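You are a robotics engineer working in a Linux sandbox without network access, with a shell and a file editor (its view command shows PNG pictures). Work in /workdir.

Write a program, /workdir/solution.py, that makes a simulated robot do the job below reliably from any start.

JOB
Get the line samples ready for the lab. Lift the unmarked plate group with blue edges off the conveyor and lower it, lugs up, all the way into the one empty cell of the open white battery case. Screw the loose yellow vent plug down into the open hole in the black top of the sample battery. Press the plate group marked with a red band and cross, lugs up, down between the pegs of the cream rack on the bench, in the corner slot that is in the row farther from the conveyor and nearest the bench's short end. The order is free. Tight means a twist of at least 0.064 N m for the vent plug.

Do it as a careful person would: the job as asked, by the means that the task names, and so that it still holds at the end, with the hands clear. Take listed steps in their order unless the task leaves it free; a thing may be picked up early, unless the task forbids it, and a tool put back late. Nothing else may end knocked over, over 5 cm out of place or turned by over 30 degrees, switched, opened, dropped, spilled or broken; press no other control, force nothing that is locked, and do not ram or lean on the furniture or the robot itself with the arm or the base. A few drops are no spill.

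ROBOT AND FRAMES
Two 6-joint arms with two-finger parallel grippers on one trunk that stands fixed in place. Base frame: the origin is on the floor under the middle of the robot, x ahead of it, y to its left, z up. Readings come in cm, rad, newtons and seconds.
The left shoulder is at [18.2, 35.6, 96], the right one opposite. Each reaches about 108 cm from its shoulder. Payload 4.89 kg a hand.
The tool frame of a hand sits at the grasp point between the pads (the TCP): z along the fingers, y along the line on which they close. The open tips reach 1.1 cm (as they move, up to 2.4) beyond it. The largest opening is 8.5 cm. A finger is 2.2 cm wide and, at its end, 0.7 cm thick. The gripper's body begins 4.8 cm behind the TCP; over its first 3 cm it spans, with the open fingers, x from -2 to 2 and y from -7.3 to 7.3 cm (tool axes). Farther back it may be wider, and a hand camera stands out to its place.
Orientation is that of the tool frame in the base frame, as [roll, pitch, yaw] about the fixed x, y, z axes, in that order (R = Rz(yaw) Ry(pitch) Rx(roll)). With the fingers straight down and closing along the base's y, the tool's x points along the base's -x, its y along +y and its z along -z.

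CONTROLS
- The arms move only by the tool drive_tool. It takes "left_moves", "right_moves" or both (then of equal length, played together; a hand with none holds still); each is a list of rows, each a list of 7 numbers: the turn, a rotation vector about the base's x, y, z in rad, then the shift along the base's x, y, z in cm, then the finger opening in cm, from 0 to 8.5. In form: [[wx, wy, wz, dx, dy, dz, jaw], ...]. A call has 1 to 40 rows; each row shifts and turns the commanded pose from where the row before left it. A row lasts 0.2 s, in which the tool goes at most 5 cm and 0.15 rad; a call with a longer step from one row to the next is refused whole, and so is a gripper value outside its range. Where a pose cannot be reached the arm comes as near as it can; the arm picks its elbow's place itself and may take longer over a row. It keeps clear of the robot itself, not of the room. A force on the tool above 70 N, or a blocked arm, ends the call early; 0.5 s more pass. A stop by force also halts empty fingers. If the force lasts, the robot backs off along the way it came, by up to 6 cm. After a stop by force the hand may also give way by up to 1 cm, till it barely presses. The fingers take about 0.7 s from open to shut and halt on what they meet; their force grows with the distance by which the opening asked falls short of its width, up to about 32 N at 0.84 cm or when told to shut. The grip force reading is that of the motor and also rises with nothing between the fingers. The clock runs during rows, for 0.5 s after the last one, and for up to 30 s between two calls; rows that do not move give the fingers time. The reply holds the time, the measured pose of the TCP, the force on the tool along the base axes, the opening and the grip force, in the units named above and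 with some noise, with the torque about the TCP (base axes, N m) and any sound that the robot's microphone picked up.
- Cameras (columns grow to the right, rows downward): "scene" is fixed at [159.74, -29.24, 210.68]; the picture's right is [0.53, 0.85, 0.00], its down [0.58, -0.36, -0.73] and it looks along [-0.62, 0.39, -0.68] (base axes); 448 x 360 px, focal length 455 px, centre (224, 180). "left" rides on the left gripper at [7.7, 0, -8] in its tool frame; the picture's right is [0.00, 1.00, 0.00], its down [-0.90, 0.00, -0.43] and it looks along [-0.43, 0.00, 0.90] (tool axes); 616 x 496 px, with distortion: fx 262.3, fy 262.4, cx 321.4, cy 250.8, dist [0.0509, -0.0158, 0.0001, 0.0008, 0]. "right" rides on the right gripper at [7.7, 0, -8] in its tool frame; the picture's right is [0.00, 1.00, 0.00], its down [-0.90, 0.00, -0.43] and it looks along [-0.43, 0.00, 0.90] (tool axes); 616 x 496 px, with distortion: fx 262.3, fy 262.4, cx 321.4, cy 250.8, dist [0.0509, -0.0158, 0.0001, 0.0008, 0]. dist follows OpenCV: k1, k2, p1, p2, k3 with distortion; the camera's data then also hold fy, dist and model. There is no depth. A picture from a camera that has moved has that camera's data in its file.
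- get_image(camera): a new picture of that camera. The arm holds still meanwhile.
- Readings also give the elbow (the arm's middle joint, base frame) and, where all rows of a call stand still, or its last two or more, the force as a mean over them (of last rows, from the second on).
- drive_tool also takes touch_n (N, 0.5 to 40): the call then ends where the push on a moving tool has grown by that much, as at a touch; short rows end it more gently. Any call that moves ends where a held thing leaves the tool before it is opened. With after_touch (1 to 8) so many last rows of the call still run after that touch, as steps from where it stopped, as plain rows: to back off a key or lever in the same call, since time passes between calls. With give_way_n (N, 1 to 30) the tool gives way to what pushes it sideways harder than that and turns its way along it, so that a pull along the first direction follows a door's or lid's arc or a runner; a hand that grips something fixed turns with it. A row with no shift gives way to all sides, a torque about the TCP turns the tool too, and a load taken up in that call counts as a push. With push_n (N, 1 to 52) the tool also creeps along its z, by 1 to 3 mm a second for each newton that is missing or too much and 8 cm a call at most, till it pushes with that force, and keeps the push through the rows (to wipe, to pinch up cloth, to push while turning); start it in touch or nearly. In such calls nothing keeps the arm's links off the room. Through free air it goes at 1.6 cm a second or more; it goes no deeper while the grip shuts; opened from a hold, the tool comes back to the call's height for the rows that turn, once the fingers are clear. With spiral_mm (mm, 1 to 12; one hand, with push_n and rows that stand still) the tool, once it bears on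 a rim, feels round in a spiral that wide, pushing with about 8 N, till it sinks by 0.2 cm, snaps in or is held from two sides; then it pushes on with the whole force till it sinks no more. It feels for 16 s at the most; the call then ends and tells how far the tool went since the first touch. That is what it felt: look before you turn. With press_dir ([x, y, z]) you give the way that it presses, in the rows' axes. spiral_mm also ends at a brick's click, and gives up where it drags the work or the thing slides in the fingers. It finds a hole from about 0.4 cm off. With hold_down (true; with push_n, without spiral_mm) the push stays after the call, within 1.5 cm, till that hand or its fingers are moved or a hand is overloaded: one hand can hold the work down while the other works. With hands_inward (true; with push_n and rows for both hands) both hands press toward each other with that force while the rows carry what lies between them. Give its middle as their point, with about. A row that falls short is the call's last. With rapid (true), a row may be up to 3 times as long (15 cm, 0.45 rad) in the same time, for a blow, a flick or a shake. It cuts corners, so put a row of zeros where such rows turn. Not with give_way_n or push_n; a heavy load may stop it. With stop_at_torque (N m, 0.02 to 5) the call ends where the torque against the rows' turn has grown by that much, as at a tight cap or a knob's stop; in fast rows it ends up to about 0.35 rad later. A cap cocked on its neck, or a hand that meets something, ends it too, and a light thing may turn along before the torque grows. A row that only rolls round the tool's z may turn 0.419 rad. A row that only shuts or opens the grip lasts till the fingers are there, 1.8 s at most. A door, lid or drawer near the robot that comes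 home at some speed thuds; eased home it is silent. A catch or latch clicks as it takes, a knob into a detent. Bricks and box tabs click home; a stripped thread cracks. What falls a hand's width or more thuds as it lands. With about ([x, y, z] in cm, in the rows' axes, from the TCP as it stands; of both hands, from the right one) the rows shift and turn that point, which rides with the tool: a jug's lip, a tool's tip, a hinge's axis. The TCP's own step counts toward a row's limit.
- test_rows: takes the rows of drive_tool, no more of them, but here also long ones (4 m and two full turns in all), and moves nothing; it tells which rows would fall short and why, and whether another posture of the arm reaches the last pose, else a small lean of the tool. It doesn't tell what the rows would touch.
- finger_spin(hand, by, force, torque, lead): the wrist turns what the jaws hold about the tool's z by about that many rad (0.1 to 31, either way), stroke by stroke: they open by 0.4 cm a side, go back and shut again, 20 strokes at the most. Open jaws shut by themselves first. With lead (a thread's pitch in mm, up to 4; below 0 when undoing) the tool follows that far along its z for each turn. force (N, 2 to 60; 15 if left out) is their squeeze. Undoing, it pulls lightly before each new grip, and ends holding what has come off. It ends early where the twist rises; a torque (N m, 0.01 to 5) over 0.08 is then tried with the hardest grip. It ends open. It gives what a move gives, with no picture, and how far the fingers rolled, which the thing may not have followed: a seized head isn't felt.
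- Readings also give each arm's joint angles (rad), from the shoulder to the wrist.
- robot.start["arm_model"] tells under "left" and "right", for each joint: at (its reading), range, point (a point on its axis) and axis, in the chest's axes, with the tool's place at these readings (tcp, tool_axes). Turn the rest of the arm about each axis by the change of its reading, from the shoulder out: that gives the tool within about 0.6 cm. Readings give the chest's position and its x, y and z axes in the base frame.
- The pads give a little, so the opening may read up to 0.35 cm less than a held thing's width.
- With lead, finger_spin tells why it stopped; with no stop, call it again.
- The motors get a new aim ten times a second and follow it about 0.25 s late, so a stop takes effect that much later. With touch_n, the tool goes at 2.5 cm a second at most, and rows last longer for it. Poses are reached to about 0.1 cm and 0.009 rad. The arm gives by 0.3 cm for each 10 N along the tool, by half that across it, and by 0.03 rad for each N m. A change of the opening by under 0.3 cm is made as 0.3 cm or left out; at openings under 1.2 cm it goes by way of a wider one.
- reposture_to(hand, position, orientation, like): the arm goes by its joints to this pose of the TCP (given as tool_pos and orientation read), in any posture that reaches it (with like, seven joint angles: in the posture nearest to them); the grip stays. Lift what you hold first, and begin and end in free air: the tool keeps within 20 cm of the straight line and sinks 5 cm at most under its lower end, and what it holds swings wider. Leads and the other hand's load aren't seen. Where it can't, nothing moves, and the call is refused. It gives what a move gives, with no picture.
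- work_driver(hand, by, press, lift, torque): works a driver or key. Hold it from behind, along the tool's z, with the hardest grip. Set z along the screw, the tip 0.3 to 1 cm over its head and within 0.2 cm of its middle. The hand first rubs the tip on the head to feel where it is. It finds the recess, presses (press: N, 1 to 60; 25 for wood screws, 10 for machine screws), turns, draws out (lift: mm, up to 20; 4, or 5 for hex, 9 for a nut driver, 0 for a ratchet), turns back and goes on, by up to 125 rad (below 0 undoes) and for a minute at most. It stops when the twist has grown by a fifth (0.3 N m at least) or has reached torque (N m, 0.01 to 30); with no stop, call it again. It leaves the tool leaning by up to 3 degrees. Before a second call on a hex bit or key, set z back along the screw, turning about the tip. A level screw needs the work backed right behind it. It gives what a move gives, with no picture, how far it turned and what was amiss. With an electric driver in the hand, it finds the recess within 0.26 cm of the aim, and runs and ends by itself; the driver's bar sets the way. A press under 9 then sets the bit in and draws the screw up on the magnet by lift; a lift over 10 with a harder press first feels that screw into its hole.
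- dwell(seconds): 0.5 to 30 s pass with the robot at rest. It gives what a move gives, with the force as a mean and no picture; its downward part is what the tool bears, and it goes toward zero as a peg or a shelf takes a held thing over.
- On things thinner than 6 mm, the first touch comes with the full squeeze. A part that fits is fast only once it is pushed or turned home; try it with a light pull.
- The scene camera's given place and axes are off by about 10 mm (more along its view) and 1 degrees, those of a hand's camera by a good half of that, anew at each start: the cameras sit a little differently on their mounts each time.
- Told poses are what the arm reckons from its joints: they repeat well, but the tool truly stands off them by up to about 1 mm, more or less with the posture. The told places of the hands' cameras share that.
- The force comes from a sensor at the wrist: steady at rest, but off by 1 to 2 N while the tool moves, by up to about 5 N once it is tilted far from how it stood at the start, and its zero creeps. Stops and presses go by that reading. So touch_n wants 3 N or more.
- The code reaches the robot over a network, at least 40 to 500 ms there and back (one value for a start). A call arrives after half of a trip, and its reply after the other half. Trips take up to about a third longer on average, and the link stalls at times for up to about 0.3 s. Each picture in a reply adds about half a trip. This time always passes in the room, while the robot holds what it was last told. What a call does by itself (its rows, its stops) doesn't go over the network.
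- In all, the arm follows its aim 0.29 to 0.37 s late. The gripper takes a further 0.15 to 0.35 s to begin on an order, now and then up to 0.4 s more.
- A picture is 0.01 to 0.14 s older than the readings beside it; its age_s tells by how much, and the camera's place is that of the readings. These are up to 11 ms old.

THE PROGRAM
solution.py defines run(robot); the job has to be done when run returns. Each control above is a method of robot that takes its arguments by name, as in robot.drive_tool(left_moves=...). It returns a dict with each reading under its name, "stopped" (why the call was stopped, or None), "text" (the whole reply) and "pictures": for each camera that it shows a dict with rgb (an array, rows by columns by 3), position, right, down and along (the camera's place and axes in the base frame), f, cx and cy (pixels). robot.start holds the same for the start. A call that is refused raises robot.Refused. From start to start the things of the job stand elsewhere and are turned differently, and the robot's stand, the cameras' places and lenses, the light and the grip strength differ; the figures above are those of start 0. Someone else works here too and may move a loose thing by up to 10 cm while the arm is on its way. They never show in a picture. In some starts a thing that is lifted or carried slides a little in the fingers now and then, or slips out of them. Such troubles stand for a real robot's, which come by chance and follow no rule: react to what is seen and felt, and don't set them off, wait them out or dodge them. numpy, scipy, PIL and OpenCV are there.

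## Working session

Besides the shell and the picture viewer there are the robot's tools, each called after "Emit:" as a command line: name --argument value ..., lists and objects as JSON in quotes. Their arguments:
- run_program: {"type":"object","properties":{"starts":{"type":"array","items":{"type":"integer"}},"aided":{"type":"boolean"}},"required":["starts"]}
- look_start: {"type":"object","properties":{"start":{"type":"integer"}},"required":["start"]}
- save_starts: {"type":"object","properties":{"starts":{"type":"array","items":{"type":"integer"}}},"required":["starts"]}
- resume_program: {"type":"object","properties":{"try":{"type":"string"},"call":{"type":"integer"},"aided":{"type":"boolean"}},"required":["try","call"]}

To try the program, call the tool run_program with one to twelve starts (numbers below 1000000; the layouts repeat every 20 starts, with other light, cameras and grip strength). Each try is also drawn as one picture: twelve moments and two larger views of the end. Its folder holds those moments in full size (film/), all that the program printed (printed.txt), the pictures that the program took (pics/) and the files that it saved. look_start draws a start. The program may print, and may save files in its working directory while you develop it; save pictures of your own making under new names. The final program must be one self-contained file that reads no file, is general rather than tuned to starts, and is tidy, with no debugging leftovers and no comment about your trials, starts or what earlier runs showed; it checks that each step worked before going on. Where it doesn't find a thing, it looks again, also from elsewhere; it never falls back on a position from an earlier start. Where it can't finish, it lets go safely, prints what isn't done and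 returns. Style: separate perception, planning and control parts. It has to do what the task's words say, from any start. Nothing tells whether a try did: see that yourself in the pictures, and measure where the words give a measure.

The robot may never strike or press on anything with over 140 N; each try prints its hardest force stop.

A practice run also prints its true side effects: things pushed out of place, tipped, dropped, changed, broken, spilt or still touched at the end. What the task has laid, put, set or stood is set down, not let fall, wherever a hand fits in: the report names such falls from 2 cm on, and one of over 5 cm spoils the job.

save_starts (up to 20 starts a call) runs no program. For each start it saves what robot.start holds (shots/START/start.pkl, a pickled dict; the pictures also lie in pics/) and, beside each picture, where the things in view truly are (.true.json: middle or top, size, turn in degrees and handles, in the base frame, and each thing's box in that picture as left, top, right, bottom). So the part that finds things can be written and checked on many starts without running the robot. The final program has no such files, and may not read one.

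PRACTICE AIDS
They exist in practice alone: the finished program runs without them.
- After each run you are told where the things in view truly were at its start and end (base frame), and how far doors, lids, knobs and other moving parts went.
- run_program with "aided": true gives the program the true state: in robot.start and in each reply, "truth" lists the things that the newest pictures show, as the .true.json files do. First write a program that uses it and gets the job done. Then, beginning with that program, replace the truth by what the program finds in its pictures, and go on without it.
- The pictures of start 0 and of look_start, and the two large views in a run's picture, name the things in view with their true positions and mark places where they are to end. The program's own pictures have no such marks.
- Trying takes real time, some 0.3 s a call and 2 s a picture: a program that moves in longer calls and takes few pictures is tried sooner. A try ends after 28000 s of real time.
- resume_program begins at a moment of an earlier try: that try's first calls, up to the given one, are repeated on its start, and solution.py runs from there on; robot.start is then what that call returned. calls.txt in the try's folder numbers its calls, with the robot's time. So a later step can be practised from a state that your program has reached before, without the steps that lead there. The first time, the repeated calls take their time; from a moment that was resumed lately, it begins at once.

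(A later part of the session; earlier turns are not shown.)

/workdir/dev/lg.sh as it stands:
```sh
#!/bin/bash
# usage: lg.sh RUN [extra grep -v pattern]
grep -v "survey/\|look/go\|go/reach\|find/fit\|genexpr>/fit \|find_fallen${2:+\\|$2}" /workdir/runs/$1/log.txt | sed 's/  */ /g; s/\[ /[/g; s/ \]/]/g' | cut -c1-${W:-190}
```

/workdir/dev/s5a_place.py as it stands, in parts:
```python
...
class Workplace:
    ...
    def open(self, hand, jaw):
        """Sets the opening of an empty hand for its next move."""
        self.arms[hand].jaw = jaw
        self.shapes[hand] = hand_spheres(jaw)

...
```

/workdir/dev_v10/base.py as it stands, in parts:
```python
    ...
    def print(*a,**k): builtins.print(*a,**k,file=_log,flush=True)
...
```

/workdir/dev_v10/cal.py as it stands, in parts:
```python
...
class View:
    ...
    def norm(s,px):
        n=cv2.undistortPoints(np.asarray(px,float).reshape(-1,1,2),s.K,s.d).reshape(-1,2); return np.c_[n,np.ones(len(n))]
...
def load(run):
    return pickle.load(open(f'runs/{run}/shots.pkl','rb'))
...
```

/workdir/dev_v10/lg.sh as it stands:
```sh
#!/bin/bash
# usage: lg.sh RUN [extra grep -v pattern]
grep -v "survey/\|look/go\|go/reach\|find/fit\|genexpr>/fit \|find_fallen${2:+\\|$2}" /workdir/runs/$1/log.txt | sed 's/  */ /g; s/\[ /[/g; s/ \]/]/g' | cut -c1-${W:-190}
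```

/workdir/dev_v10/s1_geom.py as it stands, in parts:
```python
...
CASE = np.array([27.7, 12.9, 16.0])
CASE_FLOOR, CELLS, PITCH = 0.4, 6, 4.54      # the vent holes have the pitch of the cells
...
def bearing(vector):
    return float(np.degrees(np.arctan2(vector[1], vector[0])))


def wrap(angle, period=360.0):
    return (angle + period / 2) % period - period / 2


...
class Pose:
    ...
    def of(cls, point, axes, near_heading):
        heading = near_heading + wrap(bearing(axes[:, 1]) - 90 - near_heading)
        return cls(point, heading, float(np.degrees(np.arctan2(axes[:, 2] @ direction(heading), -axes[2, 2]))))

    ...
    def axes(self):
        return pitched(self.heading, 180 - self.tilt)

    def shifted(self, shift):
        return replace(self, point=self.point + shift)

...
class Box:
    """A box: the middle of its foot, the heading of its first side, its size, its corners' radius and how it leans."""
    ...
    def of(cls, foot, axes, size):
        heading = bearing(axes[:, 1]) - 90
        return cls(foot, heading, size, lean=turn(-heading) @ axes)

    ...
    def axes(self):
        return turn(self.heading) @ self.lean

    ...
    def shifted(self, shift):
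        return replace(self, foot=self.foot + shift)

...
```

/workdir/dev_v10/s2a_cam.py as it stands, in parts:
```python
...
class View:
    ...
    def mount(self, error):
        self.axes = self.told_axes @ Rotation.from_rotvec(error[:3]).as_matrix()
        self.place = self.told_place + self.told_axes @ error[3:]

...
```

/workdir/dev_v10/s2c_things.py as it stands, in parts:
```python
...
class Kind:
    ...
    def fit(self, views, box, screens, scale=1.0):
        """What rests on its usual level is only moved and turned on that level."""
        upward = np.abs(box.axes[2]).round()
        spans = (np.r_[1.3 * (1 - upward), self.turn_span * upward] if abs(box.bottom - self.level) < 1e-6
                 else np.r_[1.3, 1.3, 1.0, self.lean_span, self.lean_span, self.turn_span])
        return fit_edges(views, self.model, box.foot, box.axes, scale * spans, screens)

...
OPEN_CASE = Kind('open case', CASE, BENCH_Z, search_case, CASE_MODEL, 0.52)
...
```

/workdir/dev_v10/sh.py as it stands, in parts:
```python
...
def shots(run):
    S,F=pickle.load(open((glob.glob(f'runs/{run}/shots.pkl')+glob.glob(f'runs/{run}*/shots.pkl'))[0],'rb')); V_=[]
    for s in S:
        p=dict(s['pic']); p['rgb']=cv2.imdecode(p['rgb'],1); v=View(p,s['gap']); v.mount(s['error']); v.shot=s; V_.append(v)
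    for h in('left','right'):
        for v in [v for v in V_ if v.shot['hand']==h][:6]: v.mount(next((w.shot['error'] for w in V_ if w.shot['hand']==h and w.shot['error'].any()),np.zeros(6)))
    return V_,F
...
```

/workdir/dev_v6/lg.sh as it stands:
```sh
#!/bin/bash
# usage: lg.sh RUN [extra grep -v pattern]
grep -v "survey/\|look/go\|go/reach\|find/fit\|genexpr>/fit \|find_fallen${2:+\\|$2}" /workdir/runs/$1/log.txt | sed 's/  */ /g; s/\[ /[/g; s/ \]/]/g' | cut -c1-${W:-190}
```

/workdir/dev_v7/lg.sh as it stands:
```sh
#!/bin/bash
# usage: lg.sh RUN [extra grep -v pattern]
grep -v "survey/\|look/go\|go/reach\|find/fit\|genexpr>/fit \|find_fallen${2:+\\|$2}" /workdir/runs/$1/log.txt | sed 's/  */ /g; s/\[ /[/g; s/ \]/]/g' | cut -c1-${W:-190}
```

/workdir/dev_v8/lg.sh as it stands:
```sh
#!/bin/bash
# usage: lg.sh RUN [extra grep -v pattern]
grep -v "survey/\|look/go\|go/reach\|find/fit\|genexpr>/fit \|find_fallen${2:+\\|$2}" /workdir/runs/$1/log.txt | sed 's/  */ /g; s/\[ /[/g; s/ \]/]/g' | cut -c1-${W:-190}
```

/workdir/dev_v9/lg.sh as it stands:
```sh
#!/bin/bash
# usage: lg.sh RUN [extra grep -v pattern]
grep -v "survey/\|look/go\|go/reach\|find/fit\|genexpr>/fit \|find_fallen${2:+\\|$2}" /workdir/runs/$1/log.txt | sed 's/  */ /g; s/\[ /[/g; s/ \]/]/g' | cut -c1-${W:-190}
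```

```bash
cd /workdir; W=175 dev/lg.sh 049_start163 "enter/reach\|work/enter/shift" | sed -n '/MOVED open case/,$p' | awk '/fit_held/{ if ($0 ~ / 0\.[5-9][0-9]\//) print; next} {print}' | head -62; echo; W=175 dev/lg.sh 042_start163 | grep "enter\|confirm\|line_up.* 0\.[6-9]" | tail -8
```

```text
PRINT MOVED open case [4.9 5.7 0.]
#146 287 l legs/reach/move [99.69 60.52 109.62] 46/50.2 F [-3.6 -0.2 -0.8] T [0.14 -0.43 -0.3] g 7.04 0.2 
 fit confirm/fit [46] [100.48 61.17 92.] 45.4 pitch -0.0 moved [-0.07 -0.07 0.] 0.80/0.76/84 
#148 290 l take/meets/shift [99.7 60.47 104.76] 46/50.2 F [-3.7 -0.5 -0.4] T [0.11 -0.4 -0.3] g 7.04 0.1 {'touch_n': 6} 
#149 292 l work/take/grip [99.69 60.46 104.78] 46/50.2 F [-4.4 -0.5 -0.6] T [0.15 -0.61 -0.43] g 3.8 40.8 
#150 296 l work/lift/move [99.53 60.34 122.62] 46/49.8 F [-4.2 0.1 -13.6] T [0.06 -0.47 -0.37] g 3.8 40.7 
#151 301 l legs/reach/move [68.63 29.71 122.66] -45/49.9 F [2.6 0.6 -12.5] T [-0.01 0.2 -0.2] g 3.8 41.1 
#152 305 r legs/reach/move [59.22 20.94 127.85] 38/39.6 F [0.9 -0.6 -0.6] T [0.11 0.12 0.04] g 8.51 0.0 
#154 307 r legs/reach/move [66.62 19.67 125.42] 73/40.3 F [0.4 -0.8 -0.2] T [0.12 0.07 0.02] g 8.51 0.0 
 fit line_up/fit_held [47, 48, 49] [69.23 29.15 109.64] -45.2 pitch 0.4 moved [-0.25 0.02 -0.33] 0.67/0.64/321 
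 fit line_up/fit_held [47, 48, 49] [69.22 29.15 109.64] -45.2 pitch 0.4 moved [-0.26 0.02 0.67] 0.67/0.64/321 
 fit line_up/fit_held [47, 48, 49] [69.21 29.17 109.48] -45.2 pitch 0.4 moved [-0.28 0.02 1.51] 0.55/0.51/323 
 fit line_up/fit_held [47, 48, 49] [69.32 29.07 109.59] -45.2 pitch -0.8 moved [-3.18 0.03 -0.97] 0.59/0.55/325 
 fit line_up/fit_held [47, 48, 49] [69.18 29.19 109.64] -45.2 pitch 1.0 moved [2.8 0.01 -0.39] 0.64/0.61/321 
 fit confirm/fit [47, 48] [67.34 26.48 90.] 45.2 pitch -0.0 moved [-0.85 -0.4 0.] 0.43/0.14/335 
PRINT Trying to lower the blue-edged plate group into the case: the open case does not show where it stood.
#157 312 r legs/reach/move [38.01 -40.02 130.04] 0/-0.0 F [-0.3 0.2 0.] T [-0.05 -0.02 0.02] g 8.51 0.1 
#158 313 l recover/recover/grip [68.63 29.74 122.66] -45/49.9 F [2.4 -0.3 -11.9] T [0.12 0.23 -0.13] g 3.8 41.0 
#159 317 l legs/reach/move [99.52 60.26 122.73] 46/50.0 F [-3.6 -0.8 -11.9] T [-0.02 -0.31 -0.3] g 3.8 41.1 
#160 326 l recover/put_back/move [99.71 60.58 104.78] 46/50.3 F [-6.4 -1.4 -6.] T [-0.45 0.1 -0.39] g 3.8 40.8 {'touch_n': 10} 
#161 326 l put_back/meets/shift [99.71 60.53 104.81] 46/50.3 F [-4.2 0.1 -9.5] T [0.13 -0.56 -0.33] g 3.8 40.7 {'touch_n': 6} TOUCH
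#162 328 l put_back/meets/shift [99.71 60.53 104.81] 46/50.3 F [-3.4 1. -8.] T [0.08 -0.47 -0.33] g 3.8 41.0 {'touch_n': 6} TOUCH
#163 330 l put_back/let_go/grip [99.71 60.53 104.8] 46/50.3 F [-3.6 0.2 -0.4] T [0.07 -0.41 -0.32] g 7.08 0.1 
#164 334 l let_go/back_off/move [99.62 60.26 122.65] 46/49.8 F [-3.9 0. -1.] T [0.12 -0.44 -0.33] g 7.08 0.1 
#165 336 l recover/let_go/grip [99.62 60.26 122.65] 46/49.8 F [-3.5 0.2 -1.2] T [0.12 -0.43 -0.31] g 7.08 0.0 
#166 339 l legs/reach/move [69.46 26.08 121.42] -33/0.3 F [0.9 -0.3 -0.5] T [0.04 0.13 -0.02] g 7.08 0.0 
#168 342 l legs/reach/move [69.71 28.64 121.42] 32/-0.1 F [0.7 -0.4 -0.1] T [0.08 0.08 0.01] g 7.08 0.1 
 fit refit/fit [50, 51] [69.13 28.11 90.] 45.1 pitch -0.0 moved [1.57 -0.52 0.] 0.68/0.05/527 
#170 345 l legs/reach/move [94.59 59.05 114.22] 19/34.7 F [-2.2 -0.2 -1.2] T [0.07 -0.41 -0.08] g 7.08 0.0 
#172 346 l legs/reach/move [96.02 56.97 114.26] 45/35.3 F [-2.6 0.3 -1.3] T [0.05 -0.41 -0.17] g 7.08 0.0 
 fit refit/fit [52, 53] [100.48 61.38 92.] 46.0 pitch -0.0 moved [0.08 0.08 0.] 0.80/0.79/317 
#174 348 l legs/reach/move [99.74 60.55 109.74] 46/49.9 F [-3. -0.6 -1.] T [0.19 -0.43 -0.23] g 7.08 0.1 
 fit confirm/fit [54] [100.47 61.3 92.] 45.9 pitch -0.0 moved [-0.07 -0.04 0.] 0.82/0.78/83 
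#176 351 l take/meets/shift [99.75 60.65 104.66] 46/50.0 F [-4.5 -0.1 -0.8] T [0.11 -0.52 -0.37] g 7.08 0.0 {'touch_n': 6} 
#177 353 l work/take/grip [99.74 60.66 104.65] 46/50.0 F [-4. -0.2 -0.5] T [0.07 -0.42 -0.3] g 3.89 38.9 
#178 358 l work/lift/move [99.4 60.22 122.67] 46/49.8 F [-3.3 -0.1 -13.3] T [0.06 -0.35 -0.26] g 3.89 39.1 
#179 362 l legs/reach/move [69.99 30.46 122.78] -44/50.1 F [2.8 0.8 -11.7] T [-0.01 0.3 -0.27] g 3.89 38.8 
#180 366 r legs/reach/move [61.16 22.22 123.65] 38/49.8 F [2. -0.4 -0.3] T [0.07 0.2 0.13] g 8.51 0.1 
#182 368 r legs/reach/move [68.01 20.45 125.49] 73/40.0 F [-0.1 -0.6 0.2] T [0.05 0.03 -0.04] g 8.51 0.0 
 fit line_up/fit_held [55, 56, 57] [70.48 29.99 109.82] -44.9 pitch 0.5 moved [-0.49 -0.01 -0.27] 0.66/0.63/311 
 fit line_up/fit_held [55, 56, 57] [70.48 30. 109.82] -44.9 pitch 0.5 moved [-0.51 -0.01 0.73] 0.66/0.62/318 
 fit line_up/fit_held [55, 56, 57] [70.44 30.02 109.59] -44.9 pitch 0.7 moved [-0.57 -0.02 1.49] 0.53/0.48/321 
 fit line_up/fit_held [55, 56, 57] [70.63 29.84 109.89] -44.9 pitch -1.3 moved [-3.34 -0.01 -0.79] 0.52/0.46/321 
 fit line_up/fit_held [55, 56, 57] [70.46 30. 109.85] -44.9 pitch 0.7 moved [2.6 -0.02 -0.3] 0.65/0.61/318 
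 fit confirm/fit [55, 56] [69.07 28.17 90.] 45.1 pitch -0.0 moved [0. 0.09 0.] 0.81/0.70/348 
#186 374 l enter/meets/shift [70.16 30.33 118.28] -45/50.8 F [2.7 -0.3 -10.9] T [0.05 0.21 -0.19] g 3.89 38.3 {'touch_n': 3.5} TOUCH
#187 375 l enter/meets/shift [70.05 30.34 118.26] -45/50.9 F [3.1 -0.7 -10.2] T [0.06 0.13 -0.11] g 3.89 38.9 {'touch_n': 3.5} TOUCH
#190 379 l enter/meets/shift [70.32 30.49 118.77] -45/50.9 F [2.6 0. -10.6] T [-0.03 0.07 -0.17] g 3.89 38.5 {'touch_n': 3.5} TOUCH
#191 380 l enter/meets/shift [70.3 30.52 118.77] -45/51.0 F [2.2 0. -9.9] T [-0.06 0.03 -0.17] g 3.89 38.1 {'touch_n': 3.5} TOUCH
#194 383 l enter/meets/shift [69.85 30.17 118.76] -45/51.0 F [2.2 -0.2 -11.2] T [0.04 0.2 -0.14] g 3.89 38.7 {'touch_n': 3.5} TOUCH
#195 384 l enter/meets/shift [69.8 30.15 118.76] -45/51.1 F [2.7 0. -10.6] T [0.1 0.23 -0.18] g 3.89 38.8 {'touch_n': 3.5} TOUCH
#198 388 l enter/meets/shift [70.34 30.1 118.78] -45/51.0 F [1.4 0.5 -9.9] T [-0.1 0.1 -0.15] g 3.89 38.3 {'touch_n': 3.5} TOUCH
#199 389 l enter/meets/shift [70.35 30.11 118.78] -45/51.0 F [2.3 0.2 -9.2] T [-0.08 0.13 -0.17] g 3.89 38.4 {'touch_n': 3.5} TOUCH
#202 393 l enter/meets/shift [69.98 30.58 118.75] -45/50.7 F [2.7 -0.9 -10.1] T [0.14 0.3 -0.13] g 3.89 37.9 {'touch_n': 3.5} TOUCH
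#203 394 l enter/meets/shift [69.97 30.58 118.75] -45/50.7 F [2. -0.8 -9.5] T [0.2 0.26 -0.05] g 3.89 38.1 {'touch_n': 3.5} TOUCH
#206 398 l enter/meets/shift [70.52 30.34 118.81] -45/50.9 F [1.6 0.6 -10.1] T [-0.07 0.07 -0.18] g 3.89 38.9 {'touch_n': 3.5} TOUCH
#207 399 l enter/meets/shift [70.51 30.35 118.8] -45/51.0 F [1.8 0.9 -9.9] T [-0.03 0.17 -0.25] g 3.89 38.0 {'touch_n': 3.5} TOUCH
#210 403 l enter/meets/shift [70.18 29.97 118.81] -45/51.1 F [2.3 -0.2 -10.2] T [-0.01 0.06 -0.09] g 3.89 38.5 {'touch_n': 3.5} TOUCH
#211 404 l enter/meets/shift [70.19 29.99 118.81] -45/51.1 F [2. 0.5 -9.7] T [-0.12 0.09 -0.19] g 3.89 38.9 {'touch_n': 3.5} TOUCH
#214 407 l enter/meets/shift [70.15 30.76 118.81] -45/51.0 F [1.8 -0.3 -10.5] T [0.05 0.04 -0.08] g 3.89 38.7 {'touch_n': 3.5} TOUCH
#215 408 l enter/meets/shift [70.1 30.8 118.79] -45/51.1 F [2.4 -0.6 -10.2] T [0.01 0.05 -0.14] g 3.89 38.2 {'touch_n': 3.5} TOUCH
#218 412 l enter/meets/shift [69.64 30.41 118.8] -45/51.2 F [2.5 0. -10.3] T [0.04 0.19 -0.17] g 3.89 38.5 {'touch_n': 3.5} TOUCH

 fit line_up/fit_held [33, 34, 35] [64.23 23.47 108.06] -45.0 pitch 0.4 moved [-0.2 0.01 0.91] 0.49/0.43/337 
 fit line_up/fit_held [33, 34, 35] [64.19 23.52 106.16] -45.0 pitch 0.7 moved [-0.25 0.01 0.01] 0.41/0.35/334 
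 fit line_up/fit_held [33, 34, 35] [64.33 23.36 109.85] -45.0 pitch -0.8 moved [-3.09 0. -0.9] 0.63/0.58/331 
 fit line_up/fit_held [33, 34, 35] [64.17 23.52 109.92] -45.0 pitch 1.0 moved [2.85 -0.01 -0.3] 0.62/0.59/332 
 fit line_up/fit_held [33, 34, 35] [59.86 27.86 112.01] -44.9 pitch 35.1 moved [2.3 0.02 0.93] 0.18/0.14/331 
 fit confirm/fit [33, 34] [62.62 21.76 90.] 45.1 pitch -0.0 moved [-0.02 0.16 0.] 0.87/0.82/338 
#118 251 l enter/reach/move [63.58 24.08 122.84] -45/49.9 F [2.4 -0.2 -12.3] T [0.09 0.23 -0.15] g 3.8 40.4 
#119 256 l enter/meets/shift [63.5 24.04 117.] -45/49.9 F [2.6 0.2 -12.1] T [0.05 0.25 -0.19] g 3.8 40.2 {'touch_n': 3.5} 
```

```bash
cd /workdir; sed -n '/^RACK_MODEL/,$p' dev/s2c_things.py; sed -n '/^class Fit/,/^def /p' dev/s2b_fit.py | head -40; grep -n "weakest" dev/s[1-5]*.py
```

```text
RACK_MODEL = [edges('dark', [side for x, y, a, b in pegs_of(slot) for side in box_outline(
    (x - a / 2, y - b / 2, RACK_PLATE + 0.2), (x + a / 2, y + b / 2, RACK_PLATE + 3.6), upright)], 1.6)
    for slot in SLOTS]
PLUG_MODEL = [edges('yellow', cylinder_outline(0, 0, PLUG_RADIUS, PLUG_HEIGHT - 0.15))]
BATTERY_MODEL = [edges('dark', box_outline((-14.1, -6.8, 15.6), (14.1, 6.8, 17.3), upper_without(face)), 1.0)
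                 for face in (END, SIDE)]
BATTERY_MODEL += [edges('yellow', [segment for x in CELL_X
                                   for segment in cylinder_outline(x, VENT_Y, PLUG_RADIUS, PLUG_HEIGHT, BATTERY[2])])]


def search_red_group(ground, level):
    band = [(0, 0, 2.3, 3.2, 1.0), (-3, 0, 2, 3, -0.5), (3, 0, 2, 3, -0.5)]
    body = [(-3, 0, 3, 3, 0.5), (3, 0, 3, 3, 0.5), (0, -3.2, 10, 1.5, -0.5), (0, 3.2, 10, 1.5, -0.5)]
    top = level + GROUP[2]
    clues = [(ground.evidence('red', top), band), (ground.evidence('violet', top), body)]
    return ground.search(clues, range(0, 180, 10))


def search_blue_group(ground, level):
    body = [(0, 0, 11.5, 3, 1.0), (0, -3.2, 11, 2, -0.4), (0, 3.2, 11, 2, -0.4),
            (-8, 0, 3, 3, -0.2), (8, 0, 3, 3, -0.2)]
    top = level + GROUP[2]
    clues = [(ground.evidence('violet', top - 0.3), body), (ground.evidence('red', top), [(0, 0, 3, 3, -2.0)])]
    return ground.search(clues, range(0, 180, 10), count=4)


def search_case(ground, level):
    lines = [(x, 0, 0.5, 12.5, 0.1) for x in np.r_[CELL_X - PITCH / 2, CELL_X[-1] + PITCH / 2]]
    lines += [(0, y, 27, 0.5, 0.2) for y in (-6.3, 6.3)] + [(0, y, 27, 0.6, -0.2) for y in (-7.1, -5.5, 5.5, 7.1)]
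    lines += [(x, 0, 0.6, 13, -0.15) for x in (-14.4, 14.4)]
    return ground.search([(ground.evidence('light lines', level + CASE[2]), lines)], range(0, 180, 3))


def search_rack(ground, level):
    pegs = [(x, y, a + 0.3, b + 0.3, 1 / len(PEGS)) for x, y, a, b in PEGS] + [(0, 0, *RACK[:2], -1.0)]
    return ground.search([(ground.evidence('dark spots', level + 1.5, level + 3), pegs)], range(0, 180, 3))


def search_plug(ground, level):
    disc = [(0, 0, 2, 2, 1.0)] + [(x, y, 1.5, 1.5, -0.25) for x, y in ((3, 0), (-3, 0), (0, 3), (0, -3))]
    return ground.search([(ground.evidence('yellow', level + PLUG_HEIGHT / 2), disc)], [0])


def search_battery(ground, level):
    row = [(x, VENT_Y, 2, 2, 0.2) for x in CELL_X]
    lid = [(0, -2.5, 19, 5, 0.4), (0, 5.2, 26, 2, 0.2), (-13, 0, 1.6, 5, 0.2), (13, 0, 1.6, 5, 0.2),
           (0, 8.5, 26, 2, -0.2), (0, -8.5, 26, 2, -0.2), (-16, 0, 3, 12, -0.2), (16, 0, 3, 12, -0.2)]
    top = level + BATTERY[2]
    clues = [(ground.evidence('yellow', top + 1.0), row), (ground.evidence('black', top), lid)]
    return ground.search(clues, range(0, 360, 4))


@dataclass(frozen=True, eq=False)
class Kind:
    """What is known about a thing before it is seen."""
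    name: str
    size: tuple
    level: float            # the height that it stands at unless it has been carried
    search: object
    model: list
    least_score: float
    least_part: float = 0.0
    turn_span: float = 6.0
    lean_span: float = 0.0

    @property
    def least_samples(self):
        """With fewer visible edge points than this, a picture says nothing about the thing."""
        return 6 * max(self.size) ** 0.7

    def fit(self, views, box, screens, scale=1.0):
        """What rests on its usual level is only moved and turned on that level."""
        upward = np.abs(box.axes[2]).round()
        spans = (np.r_[1.3 * (1 - upward), self.turn_span * upward] if abs(box.bottom - self.level) < 1e-6
                 else np.r_[1.3, 1.3, 1.0, self.lean_span, self.lean_span, self.turn_span])
        return fit_edges(views, self.model, box.foot, box.axes, scale * spans, screens)

    def convincing(self, fit, leniency=1.0):
        return fit.samples >= 20 and fit.score >= self.least_score and fit.weakest * leniency >= self.least_part

    def refit(self, views, box, screens):
        """The thing's exact place if it still stands at about `box`, else None."""
        fit = self.fit(views, box, screens)
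        return fit.box(self.size) if self.convincing(fit, 2.5) and np.linalg.norm(fit.point - box.foot) < 1.8 else None

    def best(self, rated_fits):
        found = [(rating * (fit.score + fit.weakest), fit) for rating, fit in rated_fits if self.convincing(fit)]
        return max(found, key=lambda pair: pair[0])[1].box(self.size) if found else None

    def find(self, views, screens):
        """The thing's place anywhere on its usual level, or None."""
        return self.best((strength, self.fit(views, Box(at_height(point, self.level), heading, self.size), screens))
                         for strength, point, heading in self.search(Ground(views), self.level))


WITH_LUGS = GROUP + LUG_HEIGHT * UP
RED_GROUP = Kind('red-marked plate group', WITH_LUGS, BENCH_Z, search_red_group, RED_GROUP_MODEL, 0.45, lean_span=7)
BLUE_GROUP = Kind('blue-edged plate group', WITH_LUGS, BELT_Z, search_blue_group, BLUE_GROUP_MODEL, 0.55, lean_span=7)
OPEN_CASE = Kind('open case', CASE, BENCH_Z, search_case, CASE_MODEL, 0.52)
PEG_RACK = Kind('rack', RACK, BENCH_Z, search_rack, RACK_MODEL, 0.36, 0.17)
LOOSE_PLUG = Kind('loose vent plug', (2.7, 2.7, PLUG_HEIGHT), BENCH_Z, search_plug, PLUG_MODEL, 0.68, turn_span=0)
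SAMPLE_BATTERY = Kind('sample battery', BATTERY + 2.3 * UP, BENCH_Z, search_battery, BATTERY_MODEL, 0.35, 0.2)


@dataclass
class Hold:
    """How a thing sits in a hand: its foot and axes in the tool frame."""
    point: np.ndarray
    axes: np.ndarray

    @classmethod
    def of(cls, point, axes, tcp, tool_axes):
        return cls((point - tcp) @ tool_axes, tool_axes.T @ axes)

    def seen_from(self, tcp, tool_axes):
        return tcp + tool_axes @ self.point, tool_axes @ self.axes

    def pose_for(self, hand, box):
        """The tool pose at which the thing stands upright as `box`."""
        axes = turn(box.heading) @ self.axes.T
        return unwound(hand, Pose.of(box.foot - axes @ self.point, axes, 0.0))


def cell_texture(views, case, x):
    """How strongly the top of a cell is striped by plates."""
    points = np.array([[case.point(x + a, y, 13.6) for a in np.arange(-1.5, 1.5, 0.1)]
                       for y in np.arange(-3, 3.1, 0.5)])
    stripes = []
    for view in views:
        sight = view.place - points
        at_rim = (points + sight * (CASE[2] - 13.6) / sight[..., 2:] - case.foot) @ turn(case.heading)
        pixels = view.project(points)
        seen = view.sees(pixels) & (np.linalg.norm(sight, axis=-1) < 40)
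        seen &= (np.abs(at_rim[..., :2] - [x, 0]) < [1.8, 5.8]).all(-1)
        light = sample(view.layer('light'), pixels)
        stripes += list(np.abs(light[:, :-6] + light[:, 6:] - 2 * light[:, 3:-3])[seen[:, :-6] & seen[:, 6:]])
    return np.mean(stripes) if len(stripes) > 30 else np.inf


def empty_cells(views, case):
    """The places along the case of the cells that show no plates."""
    texture = np.array([cell_texture(views, case, x) for x in CELL_X])
    if not np.isfinite(texture).all():
        raise Trouble('the pictures do not show all cells of the case')
    return list(CELL_X[texture < 0.32 * np.median(texture)])


def open_vents(views, battery):
    """The places along the battery of the vents that show dark, and from no side a yellow plug."""
    def most(layer, x):
        pixels = [view.project(battery.point(x, VENT_Y, BATTERY[2] + 1.2)) for view in views]
        return max(sample(view.layer(layer), pixel) * view.sees(pixel) for view, pixel in zip(views, pixels))

    return [x for x in CELL_X if most('black', x) > 0.4 > most('yellow', x)]


def rack_slot(rack, conveyor):
    """The corner slot in the row farther from the conveyor, at the end of the bench where the robot stands."""
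    x = max((-10.25, 10.25), key=lambda x: abs((rack.point(x) - conveyor.foot) @ direction(conveyor.heading)))
    y = min((-11.25, 11.25), key=lambda y: np.linalg.norm(rack.point(x, y)[:2]))
    return Box(rack.point(x, y, RACK_PLATE), rack.heading, WITH_LUGS)


class Fit:
    point: np.ndarray
    axes: np.ndarray
    score: float            # near 1 where the edges that should show do so, near 0 where none does
    weakest: float          # the same for the part of the model that agrees least
    samples: int

    def box(self, size):
        return Box.of(self.point, self.axes, size)


PROFILE = np.linspace(-1, 1, 81)


def nudged(point, axes, step, pivot):
dev/s2b_fit.py:114:    weakest: float          # the same for the part of the model that agrees least
dev/s2b_fit.py:190:            weakest = min(agreement[part == k, best].mean() for k in set(part))
dev/s2b_fit.py:191:            return Fit(point, axes, float(scores[best]), float(weakest), len(weight))
dev/s2c_things.py:135:        return fit.samples >= 20 and fit.score >= self.least_score and fit.weakest * leniency >= self.least_part
dev/s2c_things.py:143:        found = [(rating * (fit.score + fit.weakest), fit) for rating, fit in rated_fits if self.convincing(fit)]
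```

```bash
cd /workdir; cat dev/sh.py | head -20; cat > dev/t54.py <<'E'
exec(open("dev/sh.py").read().rsplit("if __name__",1)[0])
import sys
for run in sys.argv[1:]:
    S,Fi=pickle.load(open(f'runs/{run}/shots.pkl','rb')); cache_={}
    def view(i):
        if i not in cache_:
            s=S[i]; p=dict(s['pic']); p['rgb']=cv2.imdecode(p['rgb'],1); v=View(p,s['gap']); v.mount(s['error']); cache_[i]=v
        return cache_[i]
    n=0
    for f in Fi:
        if ('refit' in f['who'] or 'confirm' in f['who']) and abs(f['point'][2]-90)<.01 and np.linalg.norm(f['point'][:2]-[67,17])<12 and abs(wrap(bearing(f['axes'][:,0])-45,180))<4 and n<5:
            n+=1; b=Box.of(f['point'],f['axes'],CASE); V_=[view(i) for i in f['views']]; t=time.time()
            fs=[OPEN_CASE.fit(V_,b.shifted(k*PITCH*b.axes[:,0]),[],.55 if 'confirm' in f['who'] else 1) for k in (-2,-1,0,1,2)]
            print(run[-3:],f['who'][:7],' '.join('%.2f/%.2f/%d'%(x.score,x.weakest,x.samples) for x in fs),'%.1fs'%(time.time()-t))
E
(python dev/t54.py 049_start163 049_start160 046_start172 046_start173 046_start174 > /tmp/a.txt &  python dev/t54.py 046_start176 046_start177 046_start178 046_start180 046_start181 046_start182 > /tmp/b.txt; wait); cat /tmp/a.txt /tmp/b.txt
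```

```text
exec(open('dev/t15.py').read().split("if __name__")[0])
import sys
def shots(run):
    S,F=pickle.load(open((glob.glob(f'runs/{run}/shots.pkl')+glob.glob(f'runs/{run}*/shots.pkl'))[0],'rb')); V_=[]
    for s in S:
        p=dict(s['pic']); p['rgb']=cv2.imdecode(p['rgb'],1); v=View(p,s['gap']); v.mount(s['error']); v.shot=s; V_.append(v)
    for h in('left','right'):
        for v in [v for v in V_ if v.shot['hand']==h][:6]: v.mount(next((w.shot['error'] for w in V_ if w.shot['hand']==h and w.shot['error'].any()),np.zeros(6)))
    return V_,F
if __name__=='__main__':
    V_,F=shots(sys.argv[1]); ids=list(map(int,sys.argv[2:])); k=1 if len(ids)<5 else .75
    ims=[cv2.putText(cv2.resize(V_[i].rgb[:,:,::-1],None,fx=k,fy=k,interpolation=cv2.INTER_AREA),str(i),(5,20),0,.6,(0,255,0),2) for i in ids]
    mont(ims,min(len(ids),2 if len(ids)==4 else 3 if len(ids)<7 else 4))
163 refit/f 0.75/0.30/449 0.82/0.56/491 0.88/0.79/526 0.79/0.42/533 0.70/0.40/518 0.8s
163 confirm 0.42/0.05/299 0.40/0.12/378 0.34/0.06/468 0.34/0.13/533 0.26/0.11/552 0.7s
163 refit/f 0.88/0.84/463 0.77/0.47/504 0.68/0.05/527 0.56/0.03/521 0.47/0.08/508 0.8s
163 confirm 0.88/0.87/322 0.74/0.66/415 0.63/0.53/508 0.56/0.47/588 0.45/0.35/606 0.7s
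163 refit/f 0.89/0.88/440 0.77/0.50/483 0.67/0.06/516 0.58/0.09/530 0.48/0.12/516 0.6s
160 refit/f 0.74/0.03/455 0.82/0.46/497 0.87/0.82/530 0.80/0.57/531 0.69/0.42/510 0.8s
160 confirm 0.18/0.12/334 0.19/0.12/424 0.16/0.09/482 0.17/0.09/536 0.19/0.09/552 0.8s
160 refit/f 0.21/0.08/452 0.22/0.11/495 0.22/0.12/521 0.22/0.17/521 0.22/0.20/493 0.8s
160 refit/f 0.75/0.03/462 0.82/0.40/504 0.88/0.80/552 0.81/0.60/519 0.72/0.46/491 1.0s
160 confirm 0.75/0.61/354 0.66/0.46/438 0.61/0.42/516 0.53/0.36/552 0.42/0.31/552 0.8s
172 refit/f 0.73/0.23/455 0.79/0.39/497 0.84/0.59/532 0.79/0.53/535 0.72/0.48/507 1.0s
172 confirm 0.76/0.37/329 0.67/0.27/412 0.61/0.23/496 0.54/0.21/551 0.42/0.18/552 0.8s
172 refit/f 0.70/0.17/456 0.75/0.24/498 0.81/0.54/521 0.78/0.52/520 0.71/0.45/484 1.0s
173 refit/f 0.76/0.20/451 0.82/0.44/493 0.88/0.81/524 0.79/0.54/528 0.71/0.44/504 1.0s
173 confirm 0.75/0.39/369 0.66/0.29/453 0.61/0.25/529 0.52/0.24/552 0.40/0.21/552 0.8s
173 refit/f 0.77/0.20/449 0.82/0.37/492 0.88/0.80/515 0.80/0.51/514 0.73/0.46/480 1.0s
174 refit/f 0.76/0.10/458 0.83/0.47/524 0.88/0.83/579 0.80/0.53/577 0.71/0.42/557 0.9s
174 confirm 0.67/0.38/354 0.59/0.26/439 0.53/0.21/517 0.47/0.20/552 0.38/0.19/552 0.5s
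174 refit/f 0.77/0.08/458 0.84/0.07/500 0.90/0.83/547 0.82/0.46/540 0.73/0.33/512 0.3s
176 refit/f 0.73/0.05/450 0.79/0.41/492 0.85/0.78/526 0.76/0.51/535 0.69/0.50/522 0.8s
176 confirm 0.77/0.57/288 0.68/0.52/373 0.60/0.44/457 0.53/0.39/531 0.47/0.33/552 0.6s
176 refit/f 0.74/0.06/450 0.81/0.46/492 0.87/0.75/518 0.79/0.55/519 0.72/0.53/496 0.7s
177 refit/f 0.76/0.32/441 0.82/0.54/488 0.88/0.82/523 0.80/0.55/532 0.73/0.53/515 0.8s
177 confirm 0.71/0.49/346 0.63/0.37/429 0.56/0.29/508 0.50/0.29/552 0.39/0.27/552 0.6s
177 refit/f 0.76/0.33/441 0.83/0.59/488 0.89/0.85/514 0.81/0.57/516 0.75/0.57/489 1.0s
178 refit/f 0.75/0.45/476 0.82/0.66/518 0.88/0.81/553 0.79/0.60/536 0.74/0.57/518 0.8s
178 confirm 0.77/0.69/322 0.68/0.56/406 0.63/0.47/486 0.55/0.41/537 0.46/0.30/552 0.7s
178 refit/f 0.74/0.40/476 0.80/0.57/519 0.86/0.76/545 0.78/0.53/519 0.72/0.58/493 0.8s
180 refit/f 0.76/0.02/449 0.83/0.41/491 0.90/0.84/527 0.83/0.67/534 0.72/0.50/517 0.9s
180 confirm 0.77/0.49/378 0.70/0.41/462 0.64/0.37/536 0.54/0.31/552 0.43/0.29/552 0.7s
180 refit/f 0.77/0.04/451 0.84/0.44/493 0.90/0.83/519 0.83/0.65/517 0.73/0.49/493 1.0s
181 refit/f 0.73/0.07/455 0.76/0.17/499 0.77/0.34/528 0.71/0.30/528 0.63/0.29/503 1.0s
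181 confirm 0.74/0.34/345 0.65/0.24/428 0.59/0.22/508 0.50/0.19/552 0.39/0.18/552 0.8s
181 refit/f 0.72/0.06/454 0.76/0.18/520 0.79/0.49/544 0.73/0.39/541 0.65/0.31/482 1.0s
182 refit/f 0.68/0.08/449 0.71/0.18/492 0.72/0.32/526 0.67/0.14/532 0.64/0.18/510 1.0s
182 confirm 0.77/0.67/330 0.67/0.51/413 0.63/0.45/495 0.56/0.40/543 0.47/0.35/552 0.6s
182 refit/f 0.67/0.21/475 0.71/0.19/517 0.77/0.47/518 0.73/0.39/516 0.68/0.42/486 0.8s
```

```bash
cd /workdir; wc -l dev/s[1-5]*.py; cat dev/t54.py; grep -n "def refit" -A45 dev/s2*.py
```

```text
   171 dev/s1_geom.py
   149 dev/s2a_cam.py
   194 dev/s2b_fit.py
   219 dev/s2c_things.py
   112 dev/s2d_fallen.py
   190 dev/s3_plan.py
   323 dev/s3b_grips.py
    90 dev/s4_ctrl.py
   159 dev/s5a_place.py
   525 dev/s5b_job.py
  2132 total
exec(open("dev/sh.py").read().rsplit("if __name__",1)[0])
import sys
for run in sys.argv[1:]:
    S,Fi=pickle.load(open(f'runs/{run}/shots.pkl','rb')); cache_={}
    def view(i):
        if i not in cache_:
            s=S[i]; p=dict(s['pic']); p['rgb']=cv2.imdecode(p['rgb'],1); v=View(p,s['gap']); v.mount(s['error']); cache_[i]=v
        return cache_[i]
    n=0
    for f in Fi:
        if ('refit' in f['who'] or 'confirm' in f['who']) and abs(f['point'][2]-90)<.01 and np.linalg.norm(f['point'][:2]-[67,17])<12 and abs(wrap(bearing(f['axes'][:,0])-45,180))<4 and n<5:
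            n+=1; b=Box.of(f['point'],f['axes'],CASE); V_=[view(i) for i in f['views']]; t=time.time()
            fs=[OPEN_CASE.fit(V_,b.shifted(k*PITCH*b.axes[:,0]),[],.55 if 'confirm' in f['who'] else 1) for k in (-2,-1,0,1,2)]
            print(run[-3:],f['who'][:7],' '.join('%.2f/%.2f/%d'%(x.score,x.weakest,x.samples) for x in fs),'%.1fs'%(time.time()-t))
dev/s2c_things.py:137:    def refit(self, views, box, screens):
dev/s2c_things.py-138-        """The thing's exact place if it still stands at about `box`, else None."""
dev/s2c_things.py-139-        fit = self.fit(views, box, screens)
dev/s2c_things.py-140-        return fit.box(self.size) if self.convincing(fit, 2.5) and np.linalg.norm(fit.point - box.foot) < 1.8 else None
dev/s2c_things.py-141-
dev/s2c_things.py-142-    def best(self, rated_fits):
dev/s2c_things.py-143-        found = [(rating * (fit.score + fit.weakest), fit) for rating, fit in rated_fits if self.convincing(fit)]
dev/s2c_things.py-144-        return max(found, key=lambda pair: pair[0])[1].box(self.size) if found else None
dev/s2c_things.py-145-
dev/s2c_things.py-146-    def find(self, views, screens):
dev/s2c_things.py-147-        """The thing's place anywhere on its usual level, or None."""
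dev/s2c_things.py-148-        return self.best((strength, self.fit(views, Box(at_height(point, self.level), heading, self.size), screens))
dev/s2c_things.py-149-                         for strength, point, heading in self.search(Ground(views), self.level))
dev/s2c_things.py-150-
dev/s2c_things.py-151-
dev/s2c_things.py-152-WITH_LUGS = GROUP + LUG_HEIGHT * UP
dev/s2c_things.py-153-RED_GROUP = Kind('red-marked plate group', WITH_LUGS, BENCH_Z, search_red_group, RED_GROUP_MODEL, 0.45, lean_span=7)
dev/s2c_things.py-154-BLUE_GROUP = Kind('blue-edged plate group', WITH_LUGS, BELT_Z, search_blue_group, BLUE_GROUP_MODEL, 0.55, lean_span=7)
dev/s2c_things.py-155-OPEN_CASE = Kind('open case', CASE, BENCH_Z, search_case, CASE_MODEL, 0.52)
dev/s2c_things.py-156-PEG_RACK = Kind('rack', RACK, BENCH_Z, search_rack, RACK_MODEL, 0.36, 0.17)
dev/s2c_things.py-157-LOOSE_PLUG = Kind('loose vent plug', (2.7, 2.7, PLUG_HEIGHT), BENCH_Z, search_plug, PLUG_MODEL, 0.68, turn_span=0)
dev/s2c_things.py-158-SAMPLE_BATTERY = Kind('sample battery', BATTERY + 2.3 * UP, BENCH_Z, search_battery, BATTERY_MODEL, 0.35, 0.2)
dev/s2c_things.py-159-
dev/s2c_things.py-160-
dev/s2c_things.py-161-@dataclass
dev/s2c_things.py-162-class Hold:
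dev/s2c_things.py-163-    """How a thing sits in a hand: its foot and axes in the tool frame."""
dev/s2c_things.py-164-    point: np.ndarray
dev/s2c_things.py-165-    axes: np.ndarray
dev/s2c_things.py-166-
dev/s2c_things.py-167-    @classmethod
dev/s2c_things.py-168-    def of(cls, point, axes, tcp, tool_axes):
dev/s2c_things.py-169-        return cls((point - tcp) @ tool_axes, tool_axes.T @ axes)
dev/s2c_things.py-170-
dev/s2c_things.py-171-    def seen_from(self, tcp, tool_axes):
dev/s2c_things.py-172-        return tcp + tool_axes @ self.point, tool_axes @ self.axes
dev/s2c_things.py-173-
dev/s2c_things.py-174-    def pose_for(self, hand, box):
dev/s2c_things.py-175-        """The tool pose at which the thing stands upright as `box`."""
dev/s2c_things.py-176-        axes = turn(box.heading) @ self.axes.T
dev/s2c_things.py-177-        return unwound(hand, Pose.of(box.foot - axes @ self.point, axes, 0.0))
dev/s2c_things.py-178-
dev/s2c_things.py-179-
dev/s2c_things.py-180-def cell_texture(views, case, x):
dev/s2c_things.py-181-    """How strongly the top of a cell is striped by plates."""
dev/s2c_things.py-182-    points = np.array([[case.point(x + a, y, 13.6) for a in np.arange(-1.5, 1.5, 0.1)]
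```

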